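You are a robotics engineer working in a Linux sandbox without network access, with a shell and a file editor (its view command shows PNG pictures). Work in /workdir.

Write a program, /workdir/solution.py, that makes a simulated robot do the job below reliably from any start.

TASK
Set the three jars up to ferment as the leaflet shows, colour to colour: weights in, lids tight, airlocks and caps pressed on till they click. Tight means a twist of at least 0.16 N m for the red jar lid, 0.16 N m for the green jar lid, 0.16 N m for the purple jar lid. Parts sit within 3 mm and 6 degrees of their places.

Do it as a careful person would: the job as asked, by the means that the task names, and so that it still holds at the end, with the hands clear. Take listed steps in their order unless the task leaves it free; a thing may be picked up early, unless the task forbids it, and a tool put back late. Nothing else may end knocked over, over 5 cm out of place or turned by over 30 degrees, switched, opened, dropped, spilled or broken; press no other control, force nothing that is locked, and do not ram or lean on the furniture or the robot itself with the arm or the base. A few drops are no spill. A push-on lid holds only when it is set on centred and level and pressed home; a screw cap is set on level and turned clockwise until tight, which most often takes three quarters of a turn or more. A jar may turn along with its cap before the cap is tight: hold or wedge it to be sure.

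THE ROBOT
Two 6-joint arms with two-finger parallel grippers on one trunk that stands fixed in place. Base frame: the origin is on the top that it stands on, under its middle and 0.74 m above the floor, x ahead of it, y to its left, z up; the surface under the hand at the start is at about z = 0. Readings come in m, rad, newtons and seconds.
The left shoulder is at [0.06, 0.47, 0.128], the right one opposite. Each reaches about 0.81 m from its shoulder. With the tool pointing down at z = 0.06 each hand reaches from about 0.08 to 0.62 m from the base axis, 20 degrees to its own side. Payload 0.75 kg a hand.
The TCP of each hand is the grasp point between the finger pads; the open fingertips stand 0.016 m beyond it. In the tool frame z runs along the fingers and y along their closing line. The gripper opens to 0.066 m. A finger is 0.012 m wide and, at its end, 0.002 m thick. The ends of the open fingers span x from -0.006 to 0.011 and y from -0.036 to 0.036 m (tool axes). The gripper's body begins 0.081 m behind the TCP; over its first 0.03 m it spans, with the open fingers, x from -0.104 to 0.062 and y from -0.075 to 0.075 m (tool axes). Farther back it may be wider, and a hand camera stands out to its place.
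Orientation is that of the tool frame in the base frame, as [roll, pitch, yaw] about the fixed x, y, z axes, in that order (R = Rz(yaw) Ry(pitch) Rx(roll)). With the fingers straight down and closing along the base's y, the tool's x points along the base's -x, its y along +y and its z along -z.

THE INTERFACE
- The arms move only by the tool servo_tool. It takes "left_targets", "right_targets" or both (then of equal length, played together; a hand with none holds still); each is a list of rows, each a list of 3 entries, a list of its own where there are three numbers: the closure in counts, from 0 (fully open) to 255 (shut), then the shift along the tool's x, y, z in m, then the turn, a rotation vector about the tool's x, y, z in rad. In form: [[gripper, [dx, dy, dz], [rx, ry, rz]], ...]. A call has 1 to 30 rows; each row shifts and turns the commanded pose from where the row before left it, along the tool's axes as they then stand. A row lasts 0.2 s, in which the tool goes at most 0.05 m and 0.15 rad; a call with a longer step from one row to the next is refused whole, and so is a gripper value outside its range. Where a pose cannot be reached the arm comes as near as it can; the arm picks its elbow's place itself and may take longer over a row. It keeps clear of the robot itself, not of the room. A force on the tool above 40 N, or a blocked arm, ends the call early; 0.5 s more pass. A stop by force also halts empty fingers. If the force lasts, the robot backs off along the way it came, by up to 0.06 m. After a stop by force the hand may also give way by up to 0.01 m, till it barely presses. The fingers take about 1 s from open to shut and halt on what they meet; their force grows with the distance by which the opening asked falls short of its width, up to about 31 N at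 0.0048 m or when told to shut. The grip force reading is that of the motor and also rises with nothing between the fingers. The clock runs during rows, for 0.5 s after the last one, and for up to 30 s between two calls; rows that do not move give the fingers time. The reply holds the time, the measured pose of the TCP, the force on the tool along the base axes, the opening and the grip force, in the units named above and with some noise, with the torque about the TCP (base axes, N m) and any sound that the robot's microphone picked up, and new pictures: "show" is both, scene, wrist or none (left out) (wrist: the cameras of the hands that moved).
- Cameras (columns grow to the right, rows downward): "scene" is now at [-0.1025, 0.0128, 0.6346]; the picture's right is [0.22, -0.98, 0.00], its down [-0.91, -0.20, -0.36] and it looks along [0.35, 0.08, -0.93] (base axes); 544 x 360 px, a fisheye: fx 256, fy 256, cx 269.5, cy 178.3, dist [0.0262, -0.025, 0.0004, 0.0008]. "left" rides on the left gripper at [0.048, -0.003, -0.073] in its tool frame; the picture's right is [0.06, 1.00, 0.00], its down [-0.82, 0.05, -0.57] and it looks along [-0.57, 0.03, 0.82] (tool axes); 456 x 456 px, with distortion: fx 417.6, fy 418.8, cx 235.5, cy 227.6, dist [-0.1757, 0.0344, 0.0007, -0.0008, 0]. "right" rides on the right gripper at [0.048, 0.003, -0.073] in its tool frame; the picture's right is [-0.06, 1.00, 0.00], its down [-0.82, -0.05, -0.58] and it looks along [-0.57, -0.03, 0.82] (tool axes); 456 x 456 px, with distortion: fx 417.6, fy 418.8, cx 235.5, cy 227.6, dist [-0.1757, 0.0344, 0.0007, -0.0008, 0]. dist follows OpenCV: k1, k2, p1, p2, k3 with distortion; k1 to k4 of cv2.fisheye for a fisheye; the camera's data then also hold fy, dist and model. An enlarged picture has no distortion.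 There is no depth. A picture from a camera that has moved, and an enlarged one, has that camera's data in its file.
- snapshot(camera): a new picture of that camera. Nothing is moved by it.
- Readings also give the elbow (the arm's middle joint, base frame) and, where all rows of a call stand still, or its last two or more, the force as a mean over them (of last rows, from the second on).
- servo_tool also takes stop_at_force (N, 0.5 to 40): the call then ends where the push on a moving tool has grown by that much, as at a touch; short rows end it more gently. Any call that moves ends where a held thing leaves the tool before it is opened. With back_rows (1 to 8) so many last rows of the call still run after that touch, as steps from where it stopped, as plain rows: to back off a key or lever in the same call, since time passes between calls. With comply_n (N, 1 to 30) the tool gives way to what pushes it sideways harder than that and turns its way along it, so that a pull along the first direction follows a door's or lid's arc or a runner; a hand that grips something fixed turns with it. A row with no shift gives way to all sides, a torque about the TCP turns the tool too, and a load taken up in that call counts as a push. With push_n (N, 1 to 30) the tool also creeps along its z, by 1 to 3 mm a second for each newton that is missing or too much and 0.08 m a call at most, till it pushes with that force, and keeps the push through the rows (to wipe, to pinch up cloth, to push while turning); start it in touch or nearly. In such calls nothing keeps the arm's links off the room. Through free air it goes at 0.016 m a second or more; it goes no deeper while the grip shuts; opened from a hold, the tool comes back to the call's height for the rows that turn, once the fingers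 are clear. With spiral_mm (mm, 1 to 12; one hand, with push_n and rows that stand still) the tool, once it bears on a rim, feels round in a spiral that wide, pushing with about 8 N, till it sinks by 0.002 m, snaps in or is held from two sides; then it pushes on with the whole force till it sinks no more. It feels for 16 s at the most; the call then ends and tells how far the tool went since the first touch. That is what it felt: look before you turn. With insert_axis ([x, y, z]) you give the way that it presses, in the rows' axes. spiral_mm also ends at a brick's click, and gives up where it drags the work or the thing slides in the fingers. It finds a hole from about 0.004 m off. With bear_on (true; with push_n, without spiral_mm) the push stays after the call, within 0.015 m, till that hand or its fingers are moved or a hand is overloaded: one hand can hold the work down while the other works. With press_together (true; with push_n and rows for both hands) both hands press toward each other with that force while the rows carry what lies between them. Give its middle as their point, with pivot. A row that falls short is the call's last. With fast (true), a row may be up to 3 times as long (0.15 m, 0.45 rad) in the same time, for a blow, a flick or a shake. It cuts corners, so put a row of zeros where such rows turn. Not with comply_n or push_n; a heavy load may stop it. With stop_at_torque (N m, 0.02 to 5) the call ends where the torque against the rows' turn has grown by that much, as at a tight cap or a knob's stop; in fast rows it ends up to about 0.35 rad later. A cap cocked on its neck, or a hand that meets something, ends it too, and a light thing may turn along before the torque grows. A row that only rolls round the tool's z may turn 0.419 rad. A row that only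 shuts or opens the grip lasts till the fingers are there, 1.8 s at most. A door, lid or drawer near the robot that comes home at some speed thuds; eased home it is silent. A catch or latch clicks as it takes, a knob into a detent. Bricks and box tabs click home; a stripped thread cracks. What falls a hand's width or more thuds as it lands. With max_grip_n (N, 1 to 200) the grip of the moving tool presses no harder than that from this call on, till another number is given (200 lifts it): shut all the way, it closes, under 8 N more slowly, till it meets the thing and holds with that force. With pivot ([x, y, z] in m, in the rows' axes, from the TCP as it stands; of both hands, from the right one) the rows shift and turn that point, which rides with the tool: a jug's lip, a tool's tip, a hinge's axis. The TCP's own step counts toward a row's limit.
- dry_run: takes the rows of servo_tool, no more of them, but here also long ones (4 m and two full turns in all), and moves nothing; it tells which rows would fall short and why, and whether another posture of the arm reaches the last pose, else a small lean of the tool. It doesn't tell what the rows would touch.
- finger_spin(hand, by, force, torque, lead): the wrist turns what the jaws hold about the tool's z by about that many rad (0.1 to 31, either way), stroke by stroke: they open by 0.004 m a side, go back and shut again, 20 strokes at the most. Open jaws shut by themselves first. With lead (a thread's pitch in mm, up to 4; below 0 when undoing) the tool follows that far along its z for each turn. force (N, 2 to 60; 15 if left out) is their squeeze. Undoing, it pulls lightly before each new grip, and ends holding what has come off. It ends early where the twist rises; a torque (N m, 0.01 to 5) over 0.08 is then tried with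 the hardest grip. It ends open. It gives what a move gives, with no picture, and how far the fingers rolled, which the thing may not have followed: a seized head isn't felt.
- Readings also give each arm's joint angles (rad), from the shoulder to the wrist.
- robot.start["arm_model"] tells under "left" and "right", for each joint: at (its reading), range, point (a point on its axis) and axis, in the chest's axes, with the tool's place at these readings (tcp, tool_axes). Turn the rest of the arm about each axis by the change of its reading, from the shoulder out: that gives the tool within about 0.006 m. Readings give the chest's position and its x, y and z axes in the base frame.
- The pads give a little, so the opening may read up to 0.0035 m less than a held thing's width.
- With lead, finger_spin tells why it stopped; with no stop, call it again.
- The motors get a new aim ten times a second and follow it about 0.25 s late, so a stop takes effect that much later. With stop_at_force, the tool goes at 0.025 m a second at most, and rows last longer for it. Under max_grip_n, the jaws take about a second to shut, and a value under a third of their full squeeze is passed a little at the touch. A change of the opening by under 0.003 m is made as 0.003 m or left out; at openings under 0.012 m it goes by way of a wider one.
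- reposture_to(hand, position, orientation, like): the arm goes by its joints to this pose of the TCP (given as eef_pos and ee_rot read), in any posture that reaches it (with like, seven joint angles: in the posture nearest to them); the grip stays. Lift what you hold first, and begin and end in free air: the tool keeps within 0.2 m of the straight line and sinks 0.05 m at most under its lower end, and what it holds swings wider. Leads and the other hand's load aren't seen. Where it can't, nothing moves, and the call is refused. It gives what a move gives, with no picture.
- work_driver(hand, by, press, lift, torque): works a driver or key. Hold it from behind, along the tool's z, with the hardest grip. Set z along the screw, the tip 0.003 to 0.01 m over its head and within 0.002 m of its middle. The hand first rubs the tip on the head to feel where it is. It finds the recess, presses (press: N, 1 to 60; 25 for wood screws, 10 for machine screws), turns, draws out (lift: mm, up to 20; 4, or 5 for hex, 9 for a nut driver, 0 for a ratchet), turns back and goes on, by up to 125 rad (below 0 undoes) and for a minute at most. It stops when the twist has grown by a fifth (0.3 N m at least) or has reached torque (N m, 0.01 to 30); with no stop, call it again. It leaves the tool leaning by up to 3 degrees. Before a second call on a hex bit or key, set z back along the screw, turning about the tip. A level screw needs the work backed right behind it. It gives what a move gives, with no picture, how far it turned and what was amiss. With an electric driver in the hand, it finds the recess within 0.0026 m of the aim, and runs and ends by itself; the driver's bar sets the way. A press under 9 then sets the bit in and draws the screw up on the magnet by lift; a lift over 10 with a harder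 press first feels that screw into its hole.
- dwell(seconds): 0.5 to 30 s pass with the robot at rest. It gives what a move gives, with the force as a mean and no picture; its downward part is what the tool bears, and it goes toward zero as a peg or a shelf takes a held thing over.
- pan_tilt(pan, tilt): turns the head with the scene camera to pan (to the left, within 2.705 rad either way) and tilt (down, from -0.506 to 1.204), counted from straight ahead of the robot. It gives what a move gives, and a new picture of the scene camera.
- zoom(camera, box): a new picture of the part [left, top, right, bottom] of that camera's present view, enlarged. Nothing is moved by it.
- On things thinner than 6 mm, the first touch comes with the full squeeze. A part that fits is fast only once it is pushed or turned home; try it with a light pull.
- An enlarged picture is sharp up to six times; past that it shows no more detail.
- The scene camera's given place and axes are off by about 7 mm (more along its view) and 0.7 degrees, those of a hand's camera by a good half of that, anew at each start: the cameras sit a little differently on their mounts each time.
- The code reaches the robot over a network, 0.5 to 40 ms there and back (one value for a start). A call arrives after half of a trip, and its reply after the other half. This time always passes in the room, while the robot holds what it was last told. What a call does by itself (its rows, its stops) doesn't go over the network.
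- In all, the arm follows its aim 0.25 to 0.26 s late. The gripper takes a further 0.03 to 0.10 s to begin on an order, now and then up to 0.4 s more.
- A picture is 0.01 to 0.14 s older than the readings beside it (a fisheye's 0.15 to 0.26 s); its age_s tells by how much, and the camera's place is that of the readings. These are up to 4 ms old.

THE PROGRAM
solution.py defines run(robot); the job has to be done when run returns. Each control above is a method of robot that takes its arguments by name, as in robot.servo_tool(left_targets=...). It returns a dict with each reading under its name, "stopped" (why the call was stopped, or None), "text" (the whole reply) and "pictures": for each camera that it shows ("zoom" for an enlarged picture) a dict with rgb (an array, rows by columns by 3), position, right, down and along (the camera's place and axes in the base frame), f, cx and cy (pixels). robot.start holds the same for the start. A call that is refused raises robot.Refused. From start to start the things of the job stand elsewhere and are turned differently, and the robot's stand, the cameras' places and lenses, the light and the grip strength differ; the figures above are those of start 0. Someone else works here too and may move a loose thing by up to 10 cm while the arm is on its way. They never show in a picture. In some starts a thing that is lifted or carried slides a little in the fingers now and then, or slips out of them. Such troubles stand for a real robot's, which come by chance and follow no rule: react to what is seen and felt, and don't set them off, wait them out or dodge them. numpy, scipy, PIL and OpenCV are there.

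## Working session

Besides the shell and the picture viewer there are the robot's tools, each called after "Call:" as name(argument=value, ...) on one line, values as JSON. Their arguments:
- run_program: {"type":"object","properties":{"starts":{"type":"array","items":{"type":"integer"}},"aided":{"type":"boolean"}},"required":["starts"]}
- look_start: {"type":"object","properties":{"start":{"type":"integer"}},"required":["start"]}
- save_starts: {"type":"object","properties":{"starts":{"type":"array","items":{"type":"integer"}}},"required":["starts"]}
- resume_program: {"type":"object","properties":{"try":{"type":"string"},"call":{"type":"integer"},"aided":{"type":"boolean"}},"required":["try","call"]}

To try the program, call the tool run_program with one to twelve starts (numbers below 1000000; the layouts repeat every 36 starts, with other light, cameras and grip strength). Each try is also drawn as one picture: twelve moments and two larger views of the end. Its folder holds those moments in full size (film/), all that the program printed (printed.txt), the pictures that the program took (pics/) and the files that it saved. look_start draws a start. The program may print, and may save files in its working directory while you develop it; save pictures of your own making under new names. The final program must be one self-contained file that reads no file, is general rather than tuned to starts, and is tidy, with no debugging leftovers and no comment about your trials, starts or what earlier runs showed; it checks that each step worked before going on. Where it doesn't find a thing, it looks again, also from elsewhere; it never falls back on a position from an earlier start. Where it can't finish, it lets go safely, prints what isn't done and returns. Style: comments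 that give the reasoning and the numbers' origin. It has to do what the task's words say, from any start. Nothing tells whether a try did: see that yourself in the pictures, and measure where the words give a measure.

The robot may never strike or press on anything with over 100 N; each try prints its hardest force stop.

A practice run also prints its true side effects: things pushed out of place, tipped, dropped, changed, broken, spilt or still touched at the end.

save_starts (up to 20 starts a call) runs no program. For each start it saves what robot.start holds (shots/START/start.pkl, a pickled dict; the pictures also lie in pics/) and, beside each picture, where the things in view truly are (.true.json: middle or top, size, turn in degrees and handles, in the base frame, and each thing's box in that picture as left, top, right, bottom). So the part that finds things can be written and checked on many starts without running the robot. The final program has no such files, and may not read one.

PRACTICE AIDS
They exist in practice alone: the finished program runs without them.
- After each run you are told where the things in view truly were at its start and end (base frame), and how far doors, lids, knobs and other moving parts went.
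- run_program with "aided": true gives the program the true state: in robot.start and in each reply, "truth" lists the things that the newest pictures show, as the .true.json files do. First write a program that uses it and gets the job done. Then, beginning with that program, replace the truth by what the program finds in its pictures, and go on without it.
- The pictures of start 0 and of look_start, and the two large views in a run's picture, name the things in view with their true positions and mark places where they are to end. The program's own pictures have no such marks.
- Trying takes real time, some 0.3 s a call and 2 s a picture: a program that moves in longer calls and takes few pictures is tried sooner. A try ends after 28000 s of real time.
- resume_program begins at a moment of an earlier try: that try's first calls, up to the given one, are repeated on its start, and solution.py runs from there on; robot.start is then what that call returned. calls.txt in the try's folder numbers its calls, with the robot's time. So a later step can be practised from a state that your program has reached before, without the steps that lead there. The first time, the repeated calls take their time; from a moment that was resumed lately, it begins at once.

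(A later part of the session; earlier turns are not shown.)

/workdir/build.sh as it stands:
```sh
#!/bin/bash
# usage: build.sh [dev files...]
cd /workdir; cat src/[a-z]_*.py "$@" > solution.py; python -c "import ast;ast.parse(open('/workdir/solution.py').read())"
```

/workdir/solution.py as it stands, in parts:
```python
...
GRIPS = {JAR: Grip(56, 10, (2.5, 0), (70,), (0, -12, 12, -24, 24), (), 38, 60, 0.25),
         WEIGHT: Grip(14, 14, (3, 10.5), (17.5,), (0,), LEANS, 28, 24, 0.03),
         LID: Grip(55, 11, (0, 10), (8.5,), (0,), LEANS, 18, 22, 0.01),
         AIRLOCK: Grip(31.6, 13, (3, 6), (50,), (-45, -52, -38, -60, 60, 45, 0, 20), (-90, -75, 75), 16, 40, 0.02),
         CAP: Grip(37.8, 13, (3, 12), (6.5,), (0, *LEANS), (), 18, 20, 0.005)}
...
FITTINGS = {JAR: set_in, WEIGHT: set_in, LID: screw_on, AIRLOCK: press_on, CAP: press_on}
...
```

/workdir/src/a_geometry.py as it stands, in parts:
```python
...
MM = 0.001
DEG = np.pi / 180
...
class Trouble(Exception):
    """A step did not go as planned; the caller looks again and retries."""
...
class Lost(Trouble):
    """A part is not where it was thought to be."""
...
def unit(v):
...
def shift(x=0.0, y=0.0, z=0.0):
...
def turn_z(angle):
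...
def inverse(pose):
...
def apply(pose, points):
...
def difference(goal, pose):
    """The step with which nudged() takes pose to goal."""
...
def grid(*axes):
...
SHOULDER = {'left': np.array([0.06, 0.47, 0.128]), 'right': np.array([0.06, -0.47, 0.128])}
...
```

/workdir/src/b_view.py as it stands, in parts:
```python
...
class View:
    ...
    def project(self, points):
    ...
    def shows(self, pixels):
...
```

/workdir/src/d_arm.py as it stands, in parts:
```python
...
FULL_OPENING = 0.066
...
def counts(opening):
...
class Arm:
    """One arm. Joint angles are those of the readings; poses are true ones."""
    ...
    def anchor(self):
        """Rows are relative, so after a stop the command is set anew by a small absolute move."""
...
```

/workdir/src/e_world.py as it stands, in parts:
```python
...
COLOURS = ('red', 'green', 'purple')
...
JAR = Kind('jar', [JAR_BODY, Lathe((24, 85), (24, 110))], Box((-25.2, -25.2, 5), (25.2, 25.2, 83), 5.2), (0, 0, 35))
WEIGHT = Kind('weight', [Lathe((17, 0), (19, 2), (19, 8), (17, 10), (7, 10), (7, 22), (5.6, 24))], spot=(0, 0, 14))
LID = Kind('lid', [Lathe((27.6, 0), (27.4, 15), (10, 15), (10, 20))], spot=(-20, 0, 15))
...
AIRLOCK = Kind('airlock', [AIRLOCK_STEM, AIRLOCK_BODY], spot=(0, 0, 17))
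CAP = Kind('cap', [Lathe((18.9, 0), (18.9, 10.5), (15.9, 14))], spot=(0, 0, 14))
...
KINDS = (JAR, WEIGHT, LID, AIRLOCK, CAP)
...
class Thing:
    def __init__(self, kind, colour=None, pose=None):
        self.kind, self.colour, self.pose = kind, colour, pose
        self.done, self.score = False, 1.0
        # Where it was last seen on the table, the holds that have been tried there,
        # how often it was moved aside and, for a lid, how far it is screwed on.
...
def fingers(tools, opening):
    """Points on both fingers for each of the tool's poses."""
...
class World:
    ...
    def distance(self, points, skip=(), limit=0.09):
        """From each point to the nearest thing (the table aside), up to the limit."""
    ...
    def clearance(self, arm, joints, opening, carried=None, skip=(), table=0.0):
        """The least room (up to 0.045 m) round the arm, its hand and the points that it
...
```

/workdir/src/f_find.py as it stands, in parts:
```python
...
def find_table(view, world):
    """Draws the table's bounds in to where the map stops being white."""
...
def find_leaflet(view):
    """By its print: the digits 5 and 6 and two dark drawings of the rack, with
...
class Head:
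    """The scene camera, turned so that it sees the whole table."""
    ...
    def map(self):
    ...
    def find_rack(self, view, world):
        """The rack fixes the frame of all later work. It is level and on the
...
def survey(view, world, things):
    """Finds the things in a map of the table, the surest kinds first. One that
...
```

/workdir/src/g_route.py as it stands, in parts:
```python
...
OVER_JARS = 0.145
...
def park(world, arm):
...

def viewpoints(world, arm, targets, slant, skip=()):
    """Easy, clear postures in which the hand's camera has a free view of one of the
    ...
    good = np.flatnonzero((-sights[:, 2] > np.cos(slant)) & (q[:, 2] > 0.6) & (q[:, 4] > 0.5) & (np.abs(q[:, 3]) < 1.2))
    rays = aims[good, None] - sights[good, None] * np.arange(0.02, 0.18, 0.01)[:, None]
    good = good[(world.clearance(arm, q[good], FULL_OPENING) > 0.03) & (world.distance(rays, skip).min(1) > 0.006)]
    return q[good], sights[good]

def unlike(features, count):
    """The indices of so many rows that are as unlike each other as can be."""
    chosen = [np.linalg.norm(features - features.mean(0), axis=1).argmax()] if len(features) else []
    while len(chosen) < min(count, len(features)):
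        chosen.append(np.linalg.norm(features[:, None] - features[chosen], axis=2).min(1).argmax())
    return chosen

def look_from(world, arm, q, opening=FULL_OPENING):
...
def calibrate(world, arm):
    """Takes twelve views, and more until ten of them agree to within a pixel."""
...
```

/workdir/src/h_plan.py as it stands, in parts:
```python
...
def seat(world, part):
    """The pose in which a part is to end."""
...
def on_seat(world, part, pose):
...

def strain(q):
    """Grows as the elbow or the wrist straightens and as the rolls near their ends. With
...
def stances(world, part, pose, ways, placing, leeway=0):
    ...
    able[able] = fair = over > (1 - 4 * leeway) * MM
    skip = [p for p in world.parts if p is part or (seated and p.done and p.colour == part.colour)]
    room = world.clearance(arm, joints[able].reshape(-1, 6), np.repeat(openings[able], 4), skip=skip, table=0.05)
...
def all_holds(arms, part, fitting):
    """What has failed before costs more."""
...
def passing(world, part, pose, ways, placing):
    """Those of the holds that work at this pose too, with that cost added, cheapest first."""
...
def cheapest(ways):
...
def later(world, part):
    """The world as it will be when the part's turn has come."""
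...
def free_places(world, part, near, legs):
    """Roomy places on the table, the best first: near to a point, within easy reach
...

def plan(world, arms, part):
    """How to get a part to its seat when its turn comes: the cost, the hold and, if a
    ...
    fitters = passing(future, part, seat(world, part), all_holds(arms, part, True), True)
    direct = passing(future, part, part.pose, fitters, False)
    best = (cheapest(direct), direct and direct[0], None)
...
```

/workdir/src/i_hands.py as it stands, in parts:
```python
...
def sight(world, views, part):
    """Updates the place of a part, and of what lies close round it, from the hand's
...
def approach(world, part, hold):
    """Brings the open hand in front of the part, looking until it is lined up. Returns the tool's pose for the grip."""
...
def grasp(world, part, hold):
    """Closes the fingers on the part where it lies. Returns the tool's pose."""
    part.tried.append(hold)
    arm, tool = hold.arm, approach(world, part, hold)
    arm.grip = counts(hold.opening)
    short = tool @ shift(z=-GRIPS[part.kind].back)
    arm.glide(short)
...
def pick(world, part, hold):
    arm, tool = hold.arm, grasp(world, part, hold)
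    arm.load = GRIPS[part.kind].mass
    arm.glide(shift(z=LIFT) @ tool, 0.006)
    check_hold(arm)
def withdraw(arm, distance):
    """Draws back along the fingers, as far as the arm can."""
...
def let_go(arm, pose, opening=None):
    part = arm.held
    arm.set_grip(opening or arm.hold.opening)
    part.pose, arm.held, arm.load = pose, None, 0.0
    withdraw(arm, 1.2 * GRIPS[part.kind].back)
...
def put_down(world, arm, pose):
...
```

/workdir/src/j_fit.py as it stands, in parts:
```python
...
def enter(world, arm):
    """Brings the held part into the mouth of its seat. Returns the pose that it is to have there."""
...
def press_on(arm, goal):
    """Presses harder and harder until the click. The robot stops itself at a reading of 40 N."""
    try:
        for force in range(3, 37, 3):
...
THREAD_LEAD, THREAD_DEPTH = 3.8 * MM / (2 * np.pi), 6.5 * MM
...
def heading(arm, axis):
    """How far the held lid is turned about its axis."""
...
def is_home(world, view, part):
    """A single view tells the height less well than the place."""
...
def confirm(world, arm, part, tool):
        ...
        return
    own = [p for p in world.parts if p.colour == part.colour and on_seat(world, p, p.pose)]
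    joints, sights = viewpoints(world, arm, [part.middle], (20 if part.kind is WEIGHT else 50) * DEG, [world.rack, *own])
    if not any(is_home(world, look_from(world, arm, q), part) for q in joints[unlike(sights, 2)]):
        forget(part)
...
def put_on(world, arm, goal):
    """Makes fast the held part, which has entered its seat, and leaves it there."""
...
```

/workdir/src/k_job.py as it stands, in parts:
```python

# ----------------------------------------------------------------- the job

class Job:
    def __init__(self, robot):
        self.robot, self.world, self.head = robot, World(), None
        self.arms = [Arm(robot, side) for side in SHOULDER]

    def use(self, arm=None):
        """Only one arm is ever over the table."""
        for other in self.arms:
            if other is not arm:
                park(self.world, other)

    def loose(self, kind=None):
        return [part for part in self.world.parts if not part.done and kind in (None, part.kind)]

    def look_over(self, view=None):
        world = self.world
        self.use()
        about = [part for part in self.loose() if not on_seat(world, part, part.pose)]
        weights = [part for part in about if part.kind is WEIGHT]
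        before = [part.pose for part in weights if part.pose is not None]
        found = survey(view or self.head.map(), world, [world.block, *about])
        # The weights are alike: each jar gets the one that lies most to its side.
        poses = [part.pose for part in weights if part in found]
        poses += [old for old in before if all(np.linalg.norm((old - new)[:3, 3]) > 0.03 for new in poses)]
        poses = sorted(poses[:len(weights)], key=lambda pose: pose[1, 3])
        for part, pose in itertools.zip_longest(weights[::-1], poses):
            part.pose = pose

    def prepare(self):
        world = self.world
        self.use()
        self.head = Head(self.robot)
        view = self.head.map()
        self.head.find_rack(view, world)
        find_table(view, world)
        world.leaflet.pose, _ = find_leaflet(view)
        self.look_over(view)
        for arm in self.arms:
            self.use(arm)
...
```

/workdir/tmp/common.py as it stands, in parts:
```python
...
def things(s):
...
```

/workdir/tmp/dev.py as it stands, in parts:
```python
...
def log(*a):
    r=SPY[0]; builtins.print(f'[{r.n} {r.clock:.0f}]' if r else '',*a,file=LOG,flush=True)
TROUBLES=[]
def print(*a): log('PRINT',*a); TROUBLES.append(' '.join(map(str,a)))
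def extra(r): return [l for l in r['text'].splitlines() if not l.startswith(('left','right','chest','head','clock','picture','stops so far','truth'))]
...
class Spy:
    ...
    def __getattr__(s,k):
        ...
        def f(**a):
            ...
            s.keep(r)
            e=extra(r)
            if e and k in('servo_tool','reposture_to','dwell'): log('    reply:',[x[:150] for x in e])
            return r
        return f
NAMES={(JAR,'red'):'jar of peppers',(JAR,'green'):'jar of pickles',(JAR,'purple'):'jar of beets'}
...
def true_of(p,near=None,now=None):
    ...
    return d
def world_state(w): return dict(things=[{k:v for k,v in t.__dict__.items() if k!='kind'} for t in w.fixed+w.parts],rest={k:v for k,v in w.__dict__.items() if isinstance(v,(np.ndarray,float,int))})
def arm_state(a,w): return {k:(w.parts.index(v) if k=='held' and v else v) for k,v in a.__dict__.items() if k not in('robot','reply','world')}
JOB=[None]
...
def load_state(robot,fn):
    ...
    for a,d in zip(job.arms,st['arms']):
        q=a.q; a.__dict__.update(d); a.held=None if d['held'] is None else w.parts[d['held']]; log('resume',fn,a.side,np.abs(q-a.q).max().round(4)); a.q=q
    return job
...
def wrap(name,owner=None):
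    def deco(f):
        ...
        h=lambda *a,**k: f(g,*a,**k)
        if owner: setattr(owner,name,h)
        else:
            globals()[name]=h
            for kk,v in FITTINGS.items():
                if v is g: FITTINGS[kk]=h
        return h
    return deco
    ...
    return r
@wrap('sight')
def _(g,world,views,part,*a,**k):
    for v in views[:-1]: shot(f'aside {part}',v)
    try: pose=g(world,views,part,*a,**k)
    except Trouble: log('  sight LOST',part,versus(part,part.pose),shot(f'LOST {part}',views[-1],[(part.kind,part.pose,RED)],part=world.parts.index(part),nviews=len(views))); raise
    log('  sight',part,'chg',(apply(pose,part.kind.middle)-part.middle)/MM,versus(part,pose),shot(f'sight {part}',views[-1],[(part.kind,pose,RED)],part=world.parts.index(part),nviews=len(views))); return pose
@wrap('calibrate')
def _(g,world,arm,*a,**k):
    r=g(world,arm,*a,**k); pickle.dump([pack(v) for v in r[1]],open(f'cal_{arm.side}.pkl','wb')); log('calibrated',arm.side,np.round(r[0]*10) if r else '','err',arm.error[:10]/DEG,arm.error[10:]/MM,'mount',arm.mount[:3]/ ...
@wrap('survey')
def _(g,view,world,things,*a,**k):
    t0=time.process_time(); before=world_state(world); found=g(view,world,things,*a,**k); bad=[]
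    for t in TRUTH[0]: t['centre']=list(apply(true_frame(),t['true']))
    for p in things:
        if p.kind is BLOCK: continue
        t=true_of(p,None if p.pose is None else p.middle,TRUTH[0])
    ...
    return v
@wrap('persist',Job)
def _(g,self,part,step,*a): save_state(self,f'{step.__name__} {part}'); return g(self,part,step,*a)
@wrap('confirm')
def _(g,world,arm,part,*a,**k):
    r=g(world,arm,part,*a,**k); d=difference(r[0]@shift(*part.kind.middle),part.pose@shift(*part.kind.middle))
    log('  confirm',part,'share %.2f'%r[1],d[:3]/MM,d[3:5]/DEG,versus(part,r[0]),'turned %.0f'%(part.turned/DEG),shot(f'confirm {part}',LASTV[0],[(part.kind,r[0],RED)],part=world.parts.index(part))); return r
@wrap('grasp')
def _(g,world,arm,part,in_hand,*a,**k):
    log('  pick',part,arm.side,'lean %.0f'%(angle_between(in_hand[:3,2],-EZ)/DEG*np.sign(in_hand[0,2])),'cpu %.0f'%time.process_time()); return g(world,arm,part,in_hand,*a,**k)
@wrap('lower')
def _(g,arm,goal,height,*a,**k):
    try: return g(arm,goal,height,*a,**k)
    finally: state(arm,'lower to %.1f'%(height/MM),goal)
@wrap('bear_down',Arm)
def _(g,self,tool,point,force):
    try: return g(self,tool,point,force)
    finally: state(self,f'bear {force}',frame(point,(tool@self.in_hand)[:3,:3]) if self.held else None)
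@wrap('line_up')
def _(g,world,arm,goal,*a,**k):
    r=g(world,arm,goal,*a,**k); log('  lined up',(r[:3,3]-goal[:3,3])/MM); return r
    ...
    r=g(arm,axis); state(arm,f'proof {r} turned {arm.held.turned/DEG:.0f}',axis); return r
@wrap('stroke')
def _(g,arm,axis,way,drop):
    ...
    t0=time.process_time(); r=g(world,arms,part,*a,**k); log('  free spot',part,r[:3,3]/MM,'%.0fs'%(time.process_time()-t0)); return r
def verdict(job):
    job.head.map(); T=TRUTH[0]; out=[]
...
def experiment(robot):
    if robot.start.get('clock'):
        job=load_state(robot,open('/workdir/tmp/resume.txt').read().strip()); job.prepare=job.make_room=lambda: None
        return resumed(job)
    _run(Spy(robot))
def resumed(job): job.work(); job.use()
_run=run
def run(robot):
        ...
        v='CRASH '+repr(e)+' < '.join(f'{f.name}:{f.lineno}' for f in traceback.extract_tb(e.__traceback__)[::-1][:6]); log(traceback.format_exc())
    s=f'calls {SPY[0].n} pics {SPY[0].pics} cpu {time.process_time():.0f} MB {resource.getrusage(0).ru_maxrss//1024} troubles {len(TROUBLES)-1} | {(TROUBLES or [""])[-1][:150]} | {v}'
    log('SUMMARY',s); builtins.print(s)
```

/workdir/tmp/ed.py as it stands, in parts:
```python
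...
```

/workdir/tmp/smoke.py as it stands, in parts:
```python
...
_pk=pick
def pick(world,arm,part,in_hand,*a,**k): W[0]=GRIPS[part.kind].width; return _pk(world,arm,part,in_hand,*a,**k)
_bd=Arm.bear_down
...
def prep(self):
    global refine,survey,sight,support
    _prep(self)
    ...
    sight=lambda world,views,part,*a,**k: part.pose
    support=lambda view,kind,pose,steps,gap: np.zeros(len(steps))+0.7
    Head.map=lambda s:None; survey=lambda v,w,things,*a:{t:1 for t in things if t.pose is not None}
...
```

```bash
cd /workdir && python - <<'E'
exec(open('/workdir/tmp/ed.py').read())
sub(G,'''    chosen = [np.linalg.norm(features - features.mean(0), axis=1).argmax()] if len(features) else []
    while len(chosen) < min(count, len(features)):
        chosen.append(np.linalg.norm(features[:, None] - features[chosen], axis=2).min(1).argmax())
''','''    chosen = []
    while len(chosen) < min(count, len(features)):
        others = features[chosen] if chosen else features.mean(0)
        chosen.append(np.linalg.norm(features[:, None] - others, axis=2).min(1).argmax())
''')
sub(W,'''        self.done, self.score = False, 1.0
''','''        # fast: felt or heard to be home. done: also seen there.
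        self.fast, self.done, self.score = False, False, 1.0
''')
sub(H,'def plan(world, arms, part):','def plan(world, arms, part, must_move=False):')
sub(H,'    direct = passing(future, part, part.pose, fitters, False)','    direct = [] if must_move else passing(future, part, part.pose, fitters, False)')
sub(I,'''    arm.load = GRIPS[part.kind].mass
''','''    arm.load, part.fast, part.turned = GRIPS[part.kind].mass, False, 0.0
''')
sub(J,'''    part = arm.held
    if part.kind is LID:
        screw_on''','''    part = arm.held
    if part.kind is LID:
        screw_on''')
open(K,'w').write('''

# ----------------------------------------------------------------- the job

class Job:
    def __init__(self, robot):
        self.robot, self.world, self.head = robot, World(), None
        self.arms = [Arm(robot, side) for side in SHOULDER]

    def use(self, arm=None):
        """Only one arm is ever over the table."""
        for other in self.arms:
            if other is not arm:
                park(self.world, other)

    def loose(self):
        return [part for part in self.world.parts if not part.done]

    def is_due(self, part):
        return all(self.world.part(kind, part.colour).done for kind in KINDS[:KINDS.index(part.kind)])

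    def look_over(self, view=None):
        """Finds the loose parts anew with the head, since someone may have moved them."""
        world = self.world
        self.use()
        about = [part for part in self.loose() if not on_seat(world, part, part.pose)]
        weights = [part for part in about if part.kind is WEIGHT]
        before = [part.pose for part in weights if part.pose is not None]
        found = survey(view or self.head.map(), world, [world.block, *about])
        # The weights are alike: each jar gets the one that lies most to its side.
        poses = [part.pose for part in weights if part in found]
        poses += [old for old in before if all(np.linalg.norm((old - new)[:3, 3]) > 0.03 for new in poses)]
        poses = sorted(poses[:len(weights)], key=lambda pose: pose[1, 3])
        for part, pose in itertools.zip_longest(weights[::-1], poses):
            part.pose = pose

    def look_at(self, point, slant, count, skip=()):
        """Pictures of a point by the nearer hand that can take them, the last from straight above."""
        for arm in sorted(self.arms, key=lambda arm: np.linalg.norm(SHOULDER[arm.side] - point)):
            joints, sights = viewpoints(self.world, arm, [point], slant, skip)
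            if len(joints):
                self.use(arm)
                return [look_from(self.world, arm, q) for q in joints[[*unlike(sights, count - 1), sights[:, 2].argmin()]]]
        return []

    def inspect(self, part):
        """The head tells places to a few millimetres; in a tight spot that is not enough to plan with."""
        views = self.look_at(part.middle, 30 * DEG, 2, [part])
        if views:
            sight(self.world, views, part)

    def scan(self, part, count):
        """Seeks a part with the hands' cameras, first where the head cannot see and near its last place."""
        world = self.world
        spots = grid(*[np.arange(low + 0.02, high, 0.025) for low, high in world.table.T], [0.01])
        spots = spots[world.distance(spots) > 0.008]
        chance = 0.03 + ~in_sight(world, self.head.wide.eye, spots) * (spots[:, 0] > 0.15)
        if part.home is not None:
            chance += np.exp(-np.linalg.norm(spots - part.home[:3, 3], axis=1) / 0.1)
        near = np.linalg.norm(spots[:, None] - spots, axis=2) < 0.07
        for _ in range(count):
            if part.pose is None and chance.any():
                target = ((near @ chance) * (chance > 0)).argmax()
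                chance[near[target]] = 0
                for view in self.look_at(spots[target], 40 * DEG, 1):
                    chance[view.shows(view.project(spots)) & in_sight(world, view.eye, spots)] *= 0.05
                    survey(view, world, [part])

    def seek(self, part):
        """A part that is missing may have fallen into its place, or lie where the head does not see it."""
        world = self.world
        if part.home is not None:
            part.pose = seat(world, part)
            if not any(is_home(world, view, part) for view in self.look_at(part.middle, 30 * DEG, 2, stack(world, part))):
                part.pose = None
        self.scan(part, 30)
        if part.pose is None and part.fast:
            part.pose = seat(world, part)
        if part.pose is None:
            raise Lost(f'the {part} is nowhere to be seen')

    def prepare(self):
        world = self.world
        self.use()
        self.head = Head(self.robot)
        view = self.head.map()
        self.head.find_rack(view, world)
        find_table(view, world)
        world.leaflet.pose, _ = find_leaflet(view)
        self.look_over(view)
        for arm in self.arms:
            self.use(arm)
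            calibrate(world, arm)

    def get_to_know(self, part):
        if part.pose is None:
            self.scan(part, 5)
        if part.pose is not None and part.kind is AIRLOCK and gap_round(self.world, part) < 0.025:
            self.inspect(part)

    def move(self, part, hold, pose):
        self.use(hold.arm)
        pick(self.world, part, hold)
        put_down(self.world, hold.arm, pose)
        part.tried, part.detours = [], part.detours + 1

    def make_room(self, part):
        """A part that the filled rack would bar the way to is moved while it can still be taken."""
        world = self.world
        if part.pose is not None and not self.is_due(part):
            now, then = (cheapest(passing(w, part, part.pose, all_holds(self.arms, part, False), False))
                         for w in (world, later(world, part)))
            if then > now + 0.7:
                _, hold, pose = plan(world, self.arms, part)
                if pose is not None:
                    self.move(part, hold, pose)

    def clear_round(self, part):
        """Moves away the nearest loose part that can be moved."""
        world = self.world
        others = [other for other in self.loose() if other is not part and other.pose is not None]
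        for other in sorted(others, key=lambda other: np.linalg.norm(other.middle - part.middle)):
            if np.linalg.norm(other.middle - part.middle) < 0.14 and not on_seat(world, other, other.pose):
                _, hold, pose = plan(world, self.arms, other, must_move=True)
                if hold:
                    return self.move(other, hold, pose)

    def bring_near(self, part):
        """Returns a hold by which the part can be fitted in one go, if need be after moving it."""
        remedies = [self.inspect, self.clear_round]
        for _ in range(5):
            _, hold, pose = plan(self.world, self.arms, part)
            if hold and pose is None:
                return hold
            if hold:
                self.move(part, hold, pose)
            elif remedies:
                remedies.pop(0)(part)
        raise Trouble(f'there is no way to take the {part}')

    def fit(self, part):
        world = self.world
        if part.pose is None:
            self.seek(part)
        if not on_seat(world, part, part.pose):
            hold = self.bring_near(part)
            self.use(hold.arm)
            pick(world, part, hold)
            put_on(world, hold.arm, enter(world, hold.arm))
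        elif part.fast or part.kind in (JAR, WEIGHT):
            part.done = True
        else:
            # It was left loose on its seat, and is taken up there.
            ways = passing(world, part, part.pose, all_holds(self.arms, part, True), False)
            if not ways:
                raise Trouble(f'there is no way to take the {part}')
            arm, goal = ways[0].arm, seat(world, part)
            self.use(arm)
            grasp(world, part, ways[0])
            put_on(world, arm, goal @ turn_z(heading(arm, goal)))

    def recover(self):
        for arm in self.arms:
            for attempt in range(5):
                try:
                    free_hand(self.world, arm, attempt)
                    break
                except Trouble as trouble:
                    print(trouble)

    def persist(self, part, step, attempts=1):
        for attempt in range(attempts):
            try:
                if attempt or step == self.fit:
                    self.look_over()
                return step(part)
            except Trouble as trouble:
                print(f'{part}: {trouble}')
                self.recover()

    def turn_order(self, kind):
        """The jars come from the left and the lids from the right, and the far place goes first, so
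        that nothing has to pass over a finished one. The middle airlock needs room at its sides."""
        order = {LID: (0, 1, 2), AIRLOCK: (1, 0, 2), CAP: (0, 1, 2)}.get(kind, (2, 1, 0))
        return [self.world.part(kind, COLOURS[i]) for i in order]

    def work(self):
        self.prepare()
        for part in self.loose():
            self.persist(part, self.get_to_know)
        for kind in KINDS:
            for part in self.loose():
                self.persist(part, self.make_room, 3)
            for part in filter(self.is_due, self.turn_order(kind)):
                self.persist(part, self.fit, 7)
                if part.kind is JAR and part.pose is None:
                    raise Trouble(f'the {part} is missing, and the arms might knock it over')


def run(robot):
    job = Job(robot)
    try:
        job.work()
    except Trouble as trouble:
        print(trouble)
        job.recover()
    try:
        job.use()
    except Trouble as trouble:
        print(trouble)
    print('Not done: ' + ', '.join(map(str, job.loose())) if job.loose() else 'All three jars are set up.')
''')
s=open(J).read()
s+='''

def free_hand(world, arm, attempt):
    """After a trouble. A lid that is on its thread stays there; anything else that is
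    still held goes to a free place on the table, at each attempt to another."""
    part = arm.held
    if not arm.anchored:
        arm.anchor()
    if part is None:
        if arm.pose()[2, 3] < OVER_JARS + 0.08:
            withdraw(arm, 0.04)
    elif part.turned:
        let_go(arm, seat(world, part) @ shift(z=max(THREAD_DEPTH - THREAD_LEAD * part.turned, 0)))
    elif arm.opening < 4 * MM or attempt == 4:
        let_go(arm, None)
    else:
        arm.hold = hold = arm.hold._replace(in_hand=arm.in_hand, width=arm.opening)
        places = itertools.islice(free_places(world, part, part.home[:3, 3], [[hold]]), 3 * attempt, 3 * attempt + 8)
        put_down(world, arm, min((pose for poses in places for pose in poses),
                                 key=lambda pose: round(min(cheapest(passing(world, part, pose, [hold], True)) - hold.cost, 99))))
'''
open(J,'w').write(s)
sub(J,'''    own = [p for p in world.parts if p.colour == part.colour and on_seat(world, p, p.pose)]
    joints, sights = viewpoints(world, arm, [part.middle], (20 if part.kind is WEIGHT else 50) * DEG, [world.rack, *own])
''','''    joints, sights = viewpoints(world, arm, [part.middle], (25 if part.kind is WEIGHT else 50) * DEG, stack(world, part))
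''')
sub(J,'''    """Presses harder and harder until the click. The robot stops itself at a reading of 40 N."""
''','''    """Presses harder and harder until the click. The robot stops itself at a reading of 40 N."""
''')
sub(I,'''    arm, tool = hold.arm, approach(world, part, hold)
    arm.grip = counts(hold.opening)
''','''    arm, tool = hold.arm, approach(world, part, hold)
    arm.grip, arm.sounds = counts(hold.opening), ''
''')
sub(H,'def strain(q):','''def stack(world, part):
    """The part and what stands in the rack under its seat."""
    return [p for p in world.parts if p is part or (p.done and p.colour == part.colour)]


def gap_round(world, part):
    return world.distance(apply(part.pose, part.kind.skin), [part]).min()


def strain(q):''')
sub(H,'    skip = [p for p in world.parts if p is part or (seated and p.done and p.colour == part.colour)]','    skip = stack(world, part) if seated else [part]')
sub(G,'def viewpoints(','''def in_sight(world, eye, points, skip=()):
    """Whether the line from each point to the eye (or to its own eye) is free, but for its first 12 mm."""
    rays = points[:, None] + unit(eye - points)[:, None] * np.arange(0.012, 0.2, 0.008)[:, None]
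    return world.distance(rays, skip, 0.01).min(1) > 0.002


def viewpoints(''')
sub(G,'''    rays = aims[good, None] - sights[good, None] * np.arange(0.02, 0.18, 0.01)[:, None]
    good = good[(world.clearance(arm, q[good], FULL_OPENING) > 0.03) & (world.distance(rays, skip).min(1) > 0.006)]
''','''    good = good[(world.clearance(arm, q[good], FULL_OPENING) > 0.03) & in_sight(world, cameras[good, :3, 3], aims[good], skip)]
''')
E
grep -n "apply(tools, np.concat" src/e_world.py; python - <<'E'
exec(open('/workdir/tmp/dv.py').read())
print(fingers(np.zeros((0,4,4)),0.05).shape, fingers(np.zeros((0,4,4)),np.zeros(0)).shape)
E
```

```text
95:    return apply(tools, np.concatenate([finger, finger * [1, -1, 1]], 1))
(0, 156, 3) (0, 156, 3)
```

```bash
cd /workdir && python - <<'E'
exec(open('/workdir/tmp/ed.py').read())
between(K,'''        if part.home is not None:
            part.pose = seat(world, part)''','        self.scan(part, 30)','''        if part.home is not None:
            part.pose, there = seat(world, part), False
            try:
                there = any(is_home(world, view, part) for view in self.look_at(part.middle, 30 * DEG, 2, stack(world, part)))
            finally:
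                part.pose = part.pose if there else None
''')
sub(V,'''        if owner: setattr(owner,name,h)
        else:
            globals()[name]=h
            for kk,v in FITTINGS.items():
                if v is g: FITTINGS[kk]=h
''','''        if owner: setattr(owner,name,h)
        else: globals()[name]=h
''')
sub(V,'''def arm_state(a,w): return {k:(w.parts.index(v) if k=='held' and v else v) for k,v in a.__dict__.items() if k not in('robot','reply','world')}''',
'''def flat(h): return h and (h.arm.side,*h[1:])
def arm_state(a,w): return {k:(w.parts.index(v) if k=='held' and v else flat(v) if k=='hold' else v) for k,v in a.__dict__.items() if k not in('robot','reply','world')}''')
sub(V,'''{k:v for k,v in t.__dict__.items() if k!='kind'}''','''{k:([] if k=='tried' else v) for k,v in t.__dict__.items() if k!='kind'}''')
sub(V,'''a.held=None if d['held'] is None else w.parts[d['held']]; log(''','''a.held=None if d['held'] is None else w.parts[d['held']]; a.hold=d['hold'] and Hold(a,*d['hold'][1:]); log(''')
sub(V,'''            e=extra(r)
''','''            e=extra(r)
            for sd in SHOULDER:
                if sd+'_targets' in a: TRACE.append((s.n,sd,r[sd+'_joint angles'],r[sd+'_contact_force'],r['stopped']))
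''')
sub(V,'TROUBLES=[]\n','TROUBLES=[]; TRACE=[]\n')
between(V,"@wrap('sight')","@wrap('survey')",'''@wrap('sight')
def _(g,world,views,part,*a,**k):
    for v in views[:-1]: shot(f'aside {part}',v)
    old=part.pose; near=[(o,o.pose) for o in [world.block]+world.parts if o is not part]
    try: pose=g(world,views,part,*a,**k)
    except Trouble: log('  sight LOST',part,versus(part,old),shot(f'LOST {part}',views[-1],[(part.kind,old,RED)],part=world.parts.index(part),nviews=len(views),old=old)); raise
    near=[(o,p) for o,p in near if o.pose is not p]
    log('  sight',part,'chg',(apply(pose,part.kind.middle)-apply(old,part.kind.middle))/MM,versus(part,pose),*[f'{o.kind.name}:{np.linalg.norm((o.pose-p)[:3,3])/MM:.0f}' for o,p in near],shot(f'sight {part}',views[-1],[(part.kind,pose,RED)]+[(o.kind,o.pose,GREEN) for o,p in near],part=world.parts.index(part),nviews=len(views),old=old)); return pose
@wrap('fit_arm')
def _(g,arm,views,rack):
    r=g(arm,views,rack); pickle.dump([pack(v) for v in views],open(f'cal_{arm.side}.pkl','wb')); log('calibrated',arm.side,np.round(r*10),'err',arm.error[:10]/DEG,arm.error[10:]/MM,'mount',arm.mount[:3]/MM); return r
''')
sub(V,'''    t0=time.process_time(); before=world_state(world); found=g(view,world,things,*a,**k); bad=[]
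''','''    t0=time.process_time(); before=world_state(world); found=g(view,world,things,*a,**k); bad=[]
    if hasattr(view,'q'):
        p=things[0]; log('  scan',p,found.get(p),versus(p,p.pose),'in view:',true_of(p,None) is not None,shot('scan',view,[(p.kind,p.pose,RED)],part=world.parts.index(p))); return found
''')
between(V,"@wrap('persist',Job)","@wrap('lower')",'''@wrap('persist',Job)
def _(g,self,part,step,*a):
    if step.__name__=='fit': save_state(self,f'{step.__name__} {part}')
    return g(self,part,step,*a)
@wrap('is_home')
def _(g,world,view,part):
    r=g(world,view,part); pose=LASTSEEN[0]; d=np.zeros(6) if pose is None else difference(pose@shift(*part.kind.middle),part.pose@shift(*part.kind.middle))
    log('  confirm',part,r,d[:3]/MM,d[3:5]/DEG,versus(part,part.pose),'turned %.0f'%(part.turned/DEG),shot(f'confirm {part}',view,[(part.kind,pose,RED)],part=world.parts.index(part))); return r
LASTSEEN=[None]
@wrap('see_on_seat')
def _(g,*a): LASTSEEN[0]=g(*a); return LASTSEEN[0]
def hs(h):
    T=inverse(h.in_hand); return '%s tilt %d open %d h %d cost %.1f'%(h.arm.side,round(np.arctan2(T[0,2],-T[2,2])/DEG),round(h.opening/MM),round(apply(T,(0.003,0,0.008))[2]/MM),h.cost)
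@wrap('grasp')
def _(g,world,part,hold):
    log('  pick',part,hs(hold),'cpu %.0f'%time.process_time()); return g(world,part,hold)
@wrap('move',Job)
def _(g,self,part,hold,pose): log('  detour',part,'to',apply(pose,part.kind.middle)/MM); return g(self,part,hold,pose)
''')
between(V,"@wrap('stroke')","def verdict(",'''@wrap('twist')
def _(g,arm,axis,path):
    state(arm,f'twist {6*len(path)}',axis); r=g(arm,axis,path); state(arm,f'  -> {r} turned {arm.held.turned/DEG:.0f} q2 {arm.q[2]:.2f}',axis); return r
@wrap('let_go')
def _(g,arm,pose,*a,**k):
    part=arm.held; state(arm,f'let go {part}',pose); return g(arm,pose,*a,**k)
''')
sub(V,"job.prepare=job.make_room=lambda: None","job.prepare=lambda: None; job.get_to_know=lambda p: None")
sub(V,"        for part in filter" if False else "def resumed(job): job.work(); job.use()","def resumed(job):\n    f=job.is_due; job.turn_order=(lambda t: lambda k:[p for p in t(k) if not p.done])(job.turn_order); job.work(); job.use()")
sub(V,"    s=f'calls","    pickle.dump(TRACE,open('trace.pkl','wb'))\n    s=f'calls")
S='/workdir/tmp/smoke.py'
sub(S,"def pick(world,arm,part,in_hand,*a,**k): W[0]=GRIPS[part.kind].width; return _pk(world,arm,part,in_hand,*a,**k)","def pick(world,part,hold): W[0]=hold.width; return _pk(world,part,hold)")
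sub(S,"    global refine,survey,sight,support","    global refine,survey,sight,support,see_on_seat,find_in_hand")
sub(S,"    support=lambda","    see_on_seat=lambda w,v,p:p.pose; find_in_hand=lambda v,p,b,d:(b,0.7)\n    support=lambda")
E
./build.sh tmp/dev.py && time python tmp/smoke.py 24 | tee tmp/o1.txt; f=$(tail -1 tmp/o1.txt); grep -v "lower to\|hold \|confirm\|lined\|survey\|bear\|let go\|====" $f | cut -c1-150 | head -70
```

```text
calls 468 pics 469 cpu 107 MB 267 troubles 0 | All three jars are set up. | rJ[ 96 159 -10] gJ[-84 494 -10] pJ[-81 370 -10] rW[-13 112 -84] gW[ 96 -73 -84] pW[-76 -60 -84] rL[ -30 -788  -97] gL[ -64 -492  -97] pL[ 183 -389  -97] rA[-279 -457 -134] gA[  -8 -682 -134] pA[ 136 -457 -134] rC[-217 -604 -181] gC[ 179 -417 -181] pC[ 233 -639 -181]
/tmp/tmpc_pqewqn/log.txt
[19 30]   pick purple jar left tilt 12 open 66 h 62 cost 0.5 cpu 35
[41 66]   pick green jar left tilt 0 open 66 h 62 cost 0.1 cpu 35
[64 106]   pick red jar left tilt 0 open 66 h 62 cost 0.1 cpu 36
[86 142]   pick weight for the purple jar left tilt 12 open 28 h 21 cost 0.5 cpu 51
[109 177]   pick weight for the green jar left tilt 0 open 28 h 20 cost 0.1 cpu 52
[132 212]   pick weight for the red jar left tilt 0 open 28 h 20 cost 0.1 cpu 53
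[155 245]   detour red lid to [180.   0.  10.]
[155 245]   pick red lid right tilt 0 open 66 h 11 cost 0.5 cpu 66
[169 273]   pick red lid left tilt 0 open 66 h 11 cost 0.3 cpu 66
[181 295]    twist 150 off [ 0. -0.  8.] [-0.  0.  0.] F [-1. -0.  0.] Tz 0.40 w 55.0
[183 305]      -> False turned 150 q2 1.77 off [ 0.  -0.   4.9] [  -0.   -0. -150.] F [-1. -0.  0.] Tz 0.40 w 55.0
[187 317]    twist 312 off [ 0.  -0.   4.9] [  0.   0. 162.] F [-1. -0.  0.] Tz 0.40 w 55.0
[189 322]      -> True turned 229 q2 1.78 off [ 0.  -0.   4.1] [-0.   0.  82.6] F [-1. -0.  0.] Tz 0.40 w 55.0
[191 325]    proof True turned 229 off [ 0.  -0.   4.1] [-0.   0.  81.8] F [-1. -0.  0.] Tz 0.40 w 55.0
[196 332]   pick green lid left tilt 0 open 66 h 11 cost 0.3 cpu 68
[207 351]    twist 150 off [0. 0. 8.] [-0.  0.  0.] F [-1. -0.  0.] Tz 0.40 w 55.0
[209 362]      -> False turned 150 q2 1.41 off [0.  0.  4.9] [   0.   -0. -150.] F [-1. -0.  0.] Tz 0.40 w 55.0
[213 373]    twist 312 off [0.  0.  4.9] [ -0.   0. 162.] F [-1. -0.  0.] Tz 0.40 w 55.0
[215 379]      -> True turned 229 q2 1.41 off [ 0.  -0.   4.1] [-0.   0.  82.6] F [-1. -0.  0.] Tz 0.40 w 55.0
[217 381]    proof True turned 229 off [ 0.  -0.   4.1] [ 0.   0.  81.8] F [-1. -0.  0.] Tz 0.40 w 55.0
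[222 389]   detour purple lid to [ 300. -160.   10.]
[222 389]   pick purple lid right tilt -24 open 66 h 14 cost 1.8 cpu 70
[236 414]   pick purple lid right tilt 0 open 66 h 11 cost 1.7 cpu 70
[247 429]    twist 156 off [-0. -0.  8.] [-0. -0. -0.] F [1. 0. 1.] Tz 0.40 w 55.0
[249 440]      -> False turned 156 q2 0.79 off [ 0.  -0.   4.9] [   0.   -0. -156.] F [1. 0. 1.] Tz 0.40 w 55.0
[253 451]    twist 312 off [ 0.  -0.   4.9] [ -0.  -0. 156.] F [1. 0. 1.] Tz 0.40 w 55.0
[255 457]      -> True turned 235 q2 0.80 off [0. 0. 4.] [ 0.  -0.  76.6] F [1. 0. 1.] Tz 0.40 w 55.0
[257 459]    proof True turned 235 off [0. 0. 4.] [ 0.  -0.  75.8] F [1. 0. 1.] Tz 0.40 w 55.0
[262 469]   detour green airlock to [200.   0.  16.]
[262 469]   pick green airlock right tilt 90 open 45 h 50 cost 0.7 cpu 81
[279 502]   pick green airlock left tilt -60 open 45 h 49 cost 0.9 cpu 82
[298 533]     reply: ['heard: snap']
[304 545]   detour red airlock to [160. -20.  16.]
[304 545]   pick red airlock right tilt 90 open 45 h 50 cost 0.3 cpu 86
[321 578]   pick red airlock left tilt -52 open 45 h 49 cost 0.9 cpu 87
[340 611]     reply: ['heard: snap']
[346 619]   detour purple airlock to [ 280. -140.   16.]
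[346 619]   pick purple airlock right tilt 75 open 26 h 14 cost 2.5 cpu 93
[363 650]   pick purple airlock right tilt -52 open 45 h 49 cost 0.8 cpu 95
[381 679]     reply: ['heard: snap']
[387 689]   detour red cap to [160. -20.   7.]
[387 689]   pick red cap right tilt 0 open 51 h 11 cost 0.5 cpu 98
[401 714]   pick red cap left tilt 0 open 51 h 11 cost 0.3 cpu 100
[418 742]     reply: ['heard: snap']
[424 751]   pick green cap left tilt 24 open 51 h 12 cost 0.9 cpu 104
[440 777]     reply: ['heard: snap']
[446 787]   pick purple cap right tilt 24 open 51 h 12 cost 1.1 cpu 106
[462 812]     reply: ['heard: snap']
[468 822] PRINT All three jars are set up.
[468 822]   END red jar [ 95.5 159.3 -10. ] 0
[468 822]   END green jar [-84.5 493.8 -10. ] 0
[468 822]   END purple jar [-81.1 369.8 -10. ] 0
[468 822]   END weight for the red jar [-13.3 112.  -84. ] 0
[468 822]   END weight for the green jar [ 96.2 -72.7 -84. ] 0
[468 822]   END weight for the purple jar [-75.8 -60.2 -84. ] 0
[468 822]   END red lid [ -29.7 -788.1  -97. ] 0
[468 822]   END green lid [ -63.5 -492.2  -97. ] 0
[468 822]   END purple lid [ 183.1 -389.5  -97. ] 0
[468 822]   END red airlock [-278.7 -456.8 -134. ] 90
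[468 822]   END green airlock [  -8. -682. -134.] 90
[468 822]   END purple airlock [ 136.3 -456.6 -134. ] 90
[468 822]   END red cap [-217.2 -603.6 -181. ] 0
[468 822]   END green cap [ 179.2 -417.5 -181. ] 0
[468 822]   END purple cap [ 232.9 -639.3 -181. ] 0
[468 822] SUMMARY calls 468 pics 469 cpu 107 MB 267 troubles 0 | All three jars are set up. | rJ[ 96 159 -10] gJ[-84 494 -10] pJ[-81 370 -10] rW[-13 1
real	1m37.785s
user	1m46.384s
sys	0m1.151s
```

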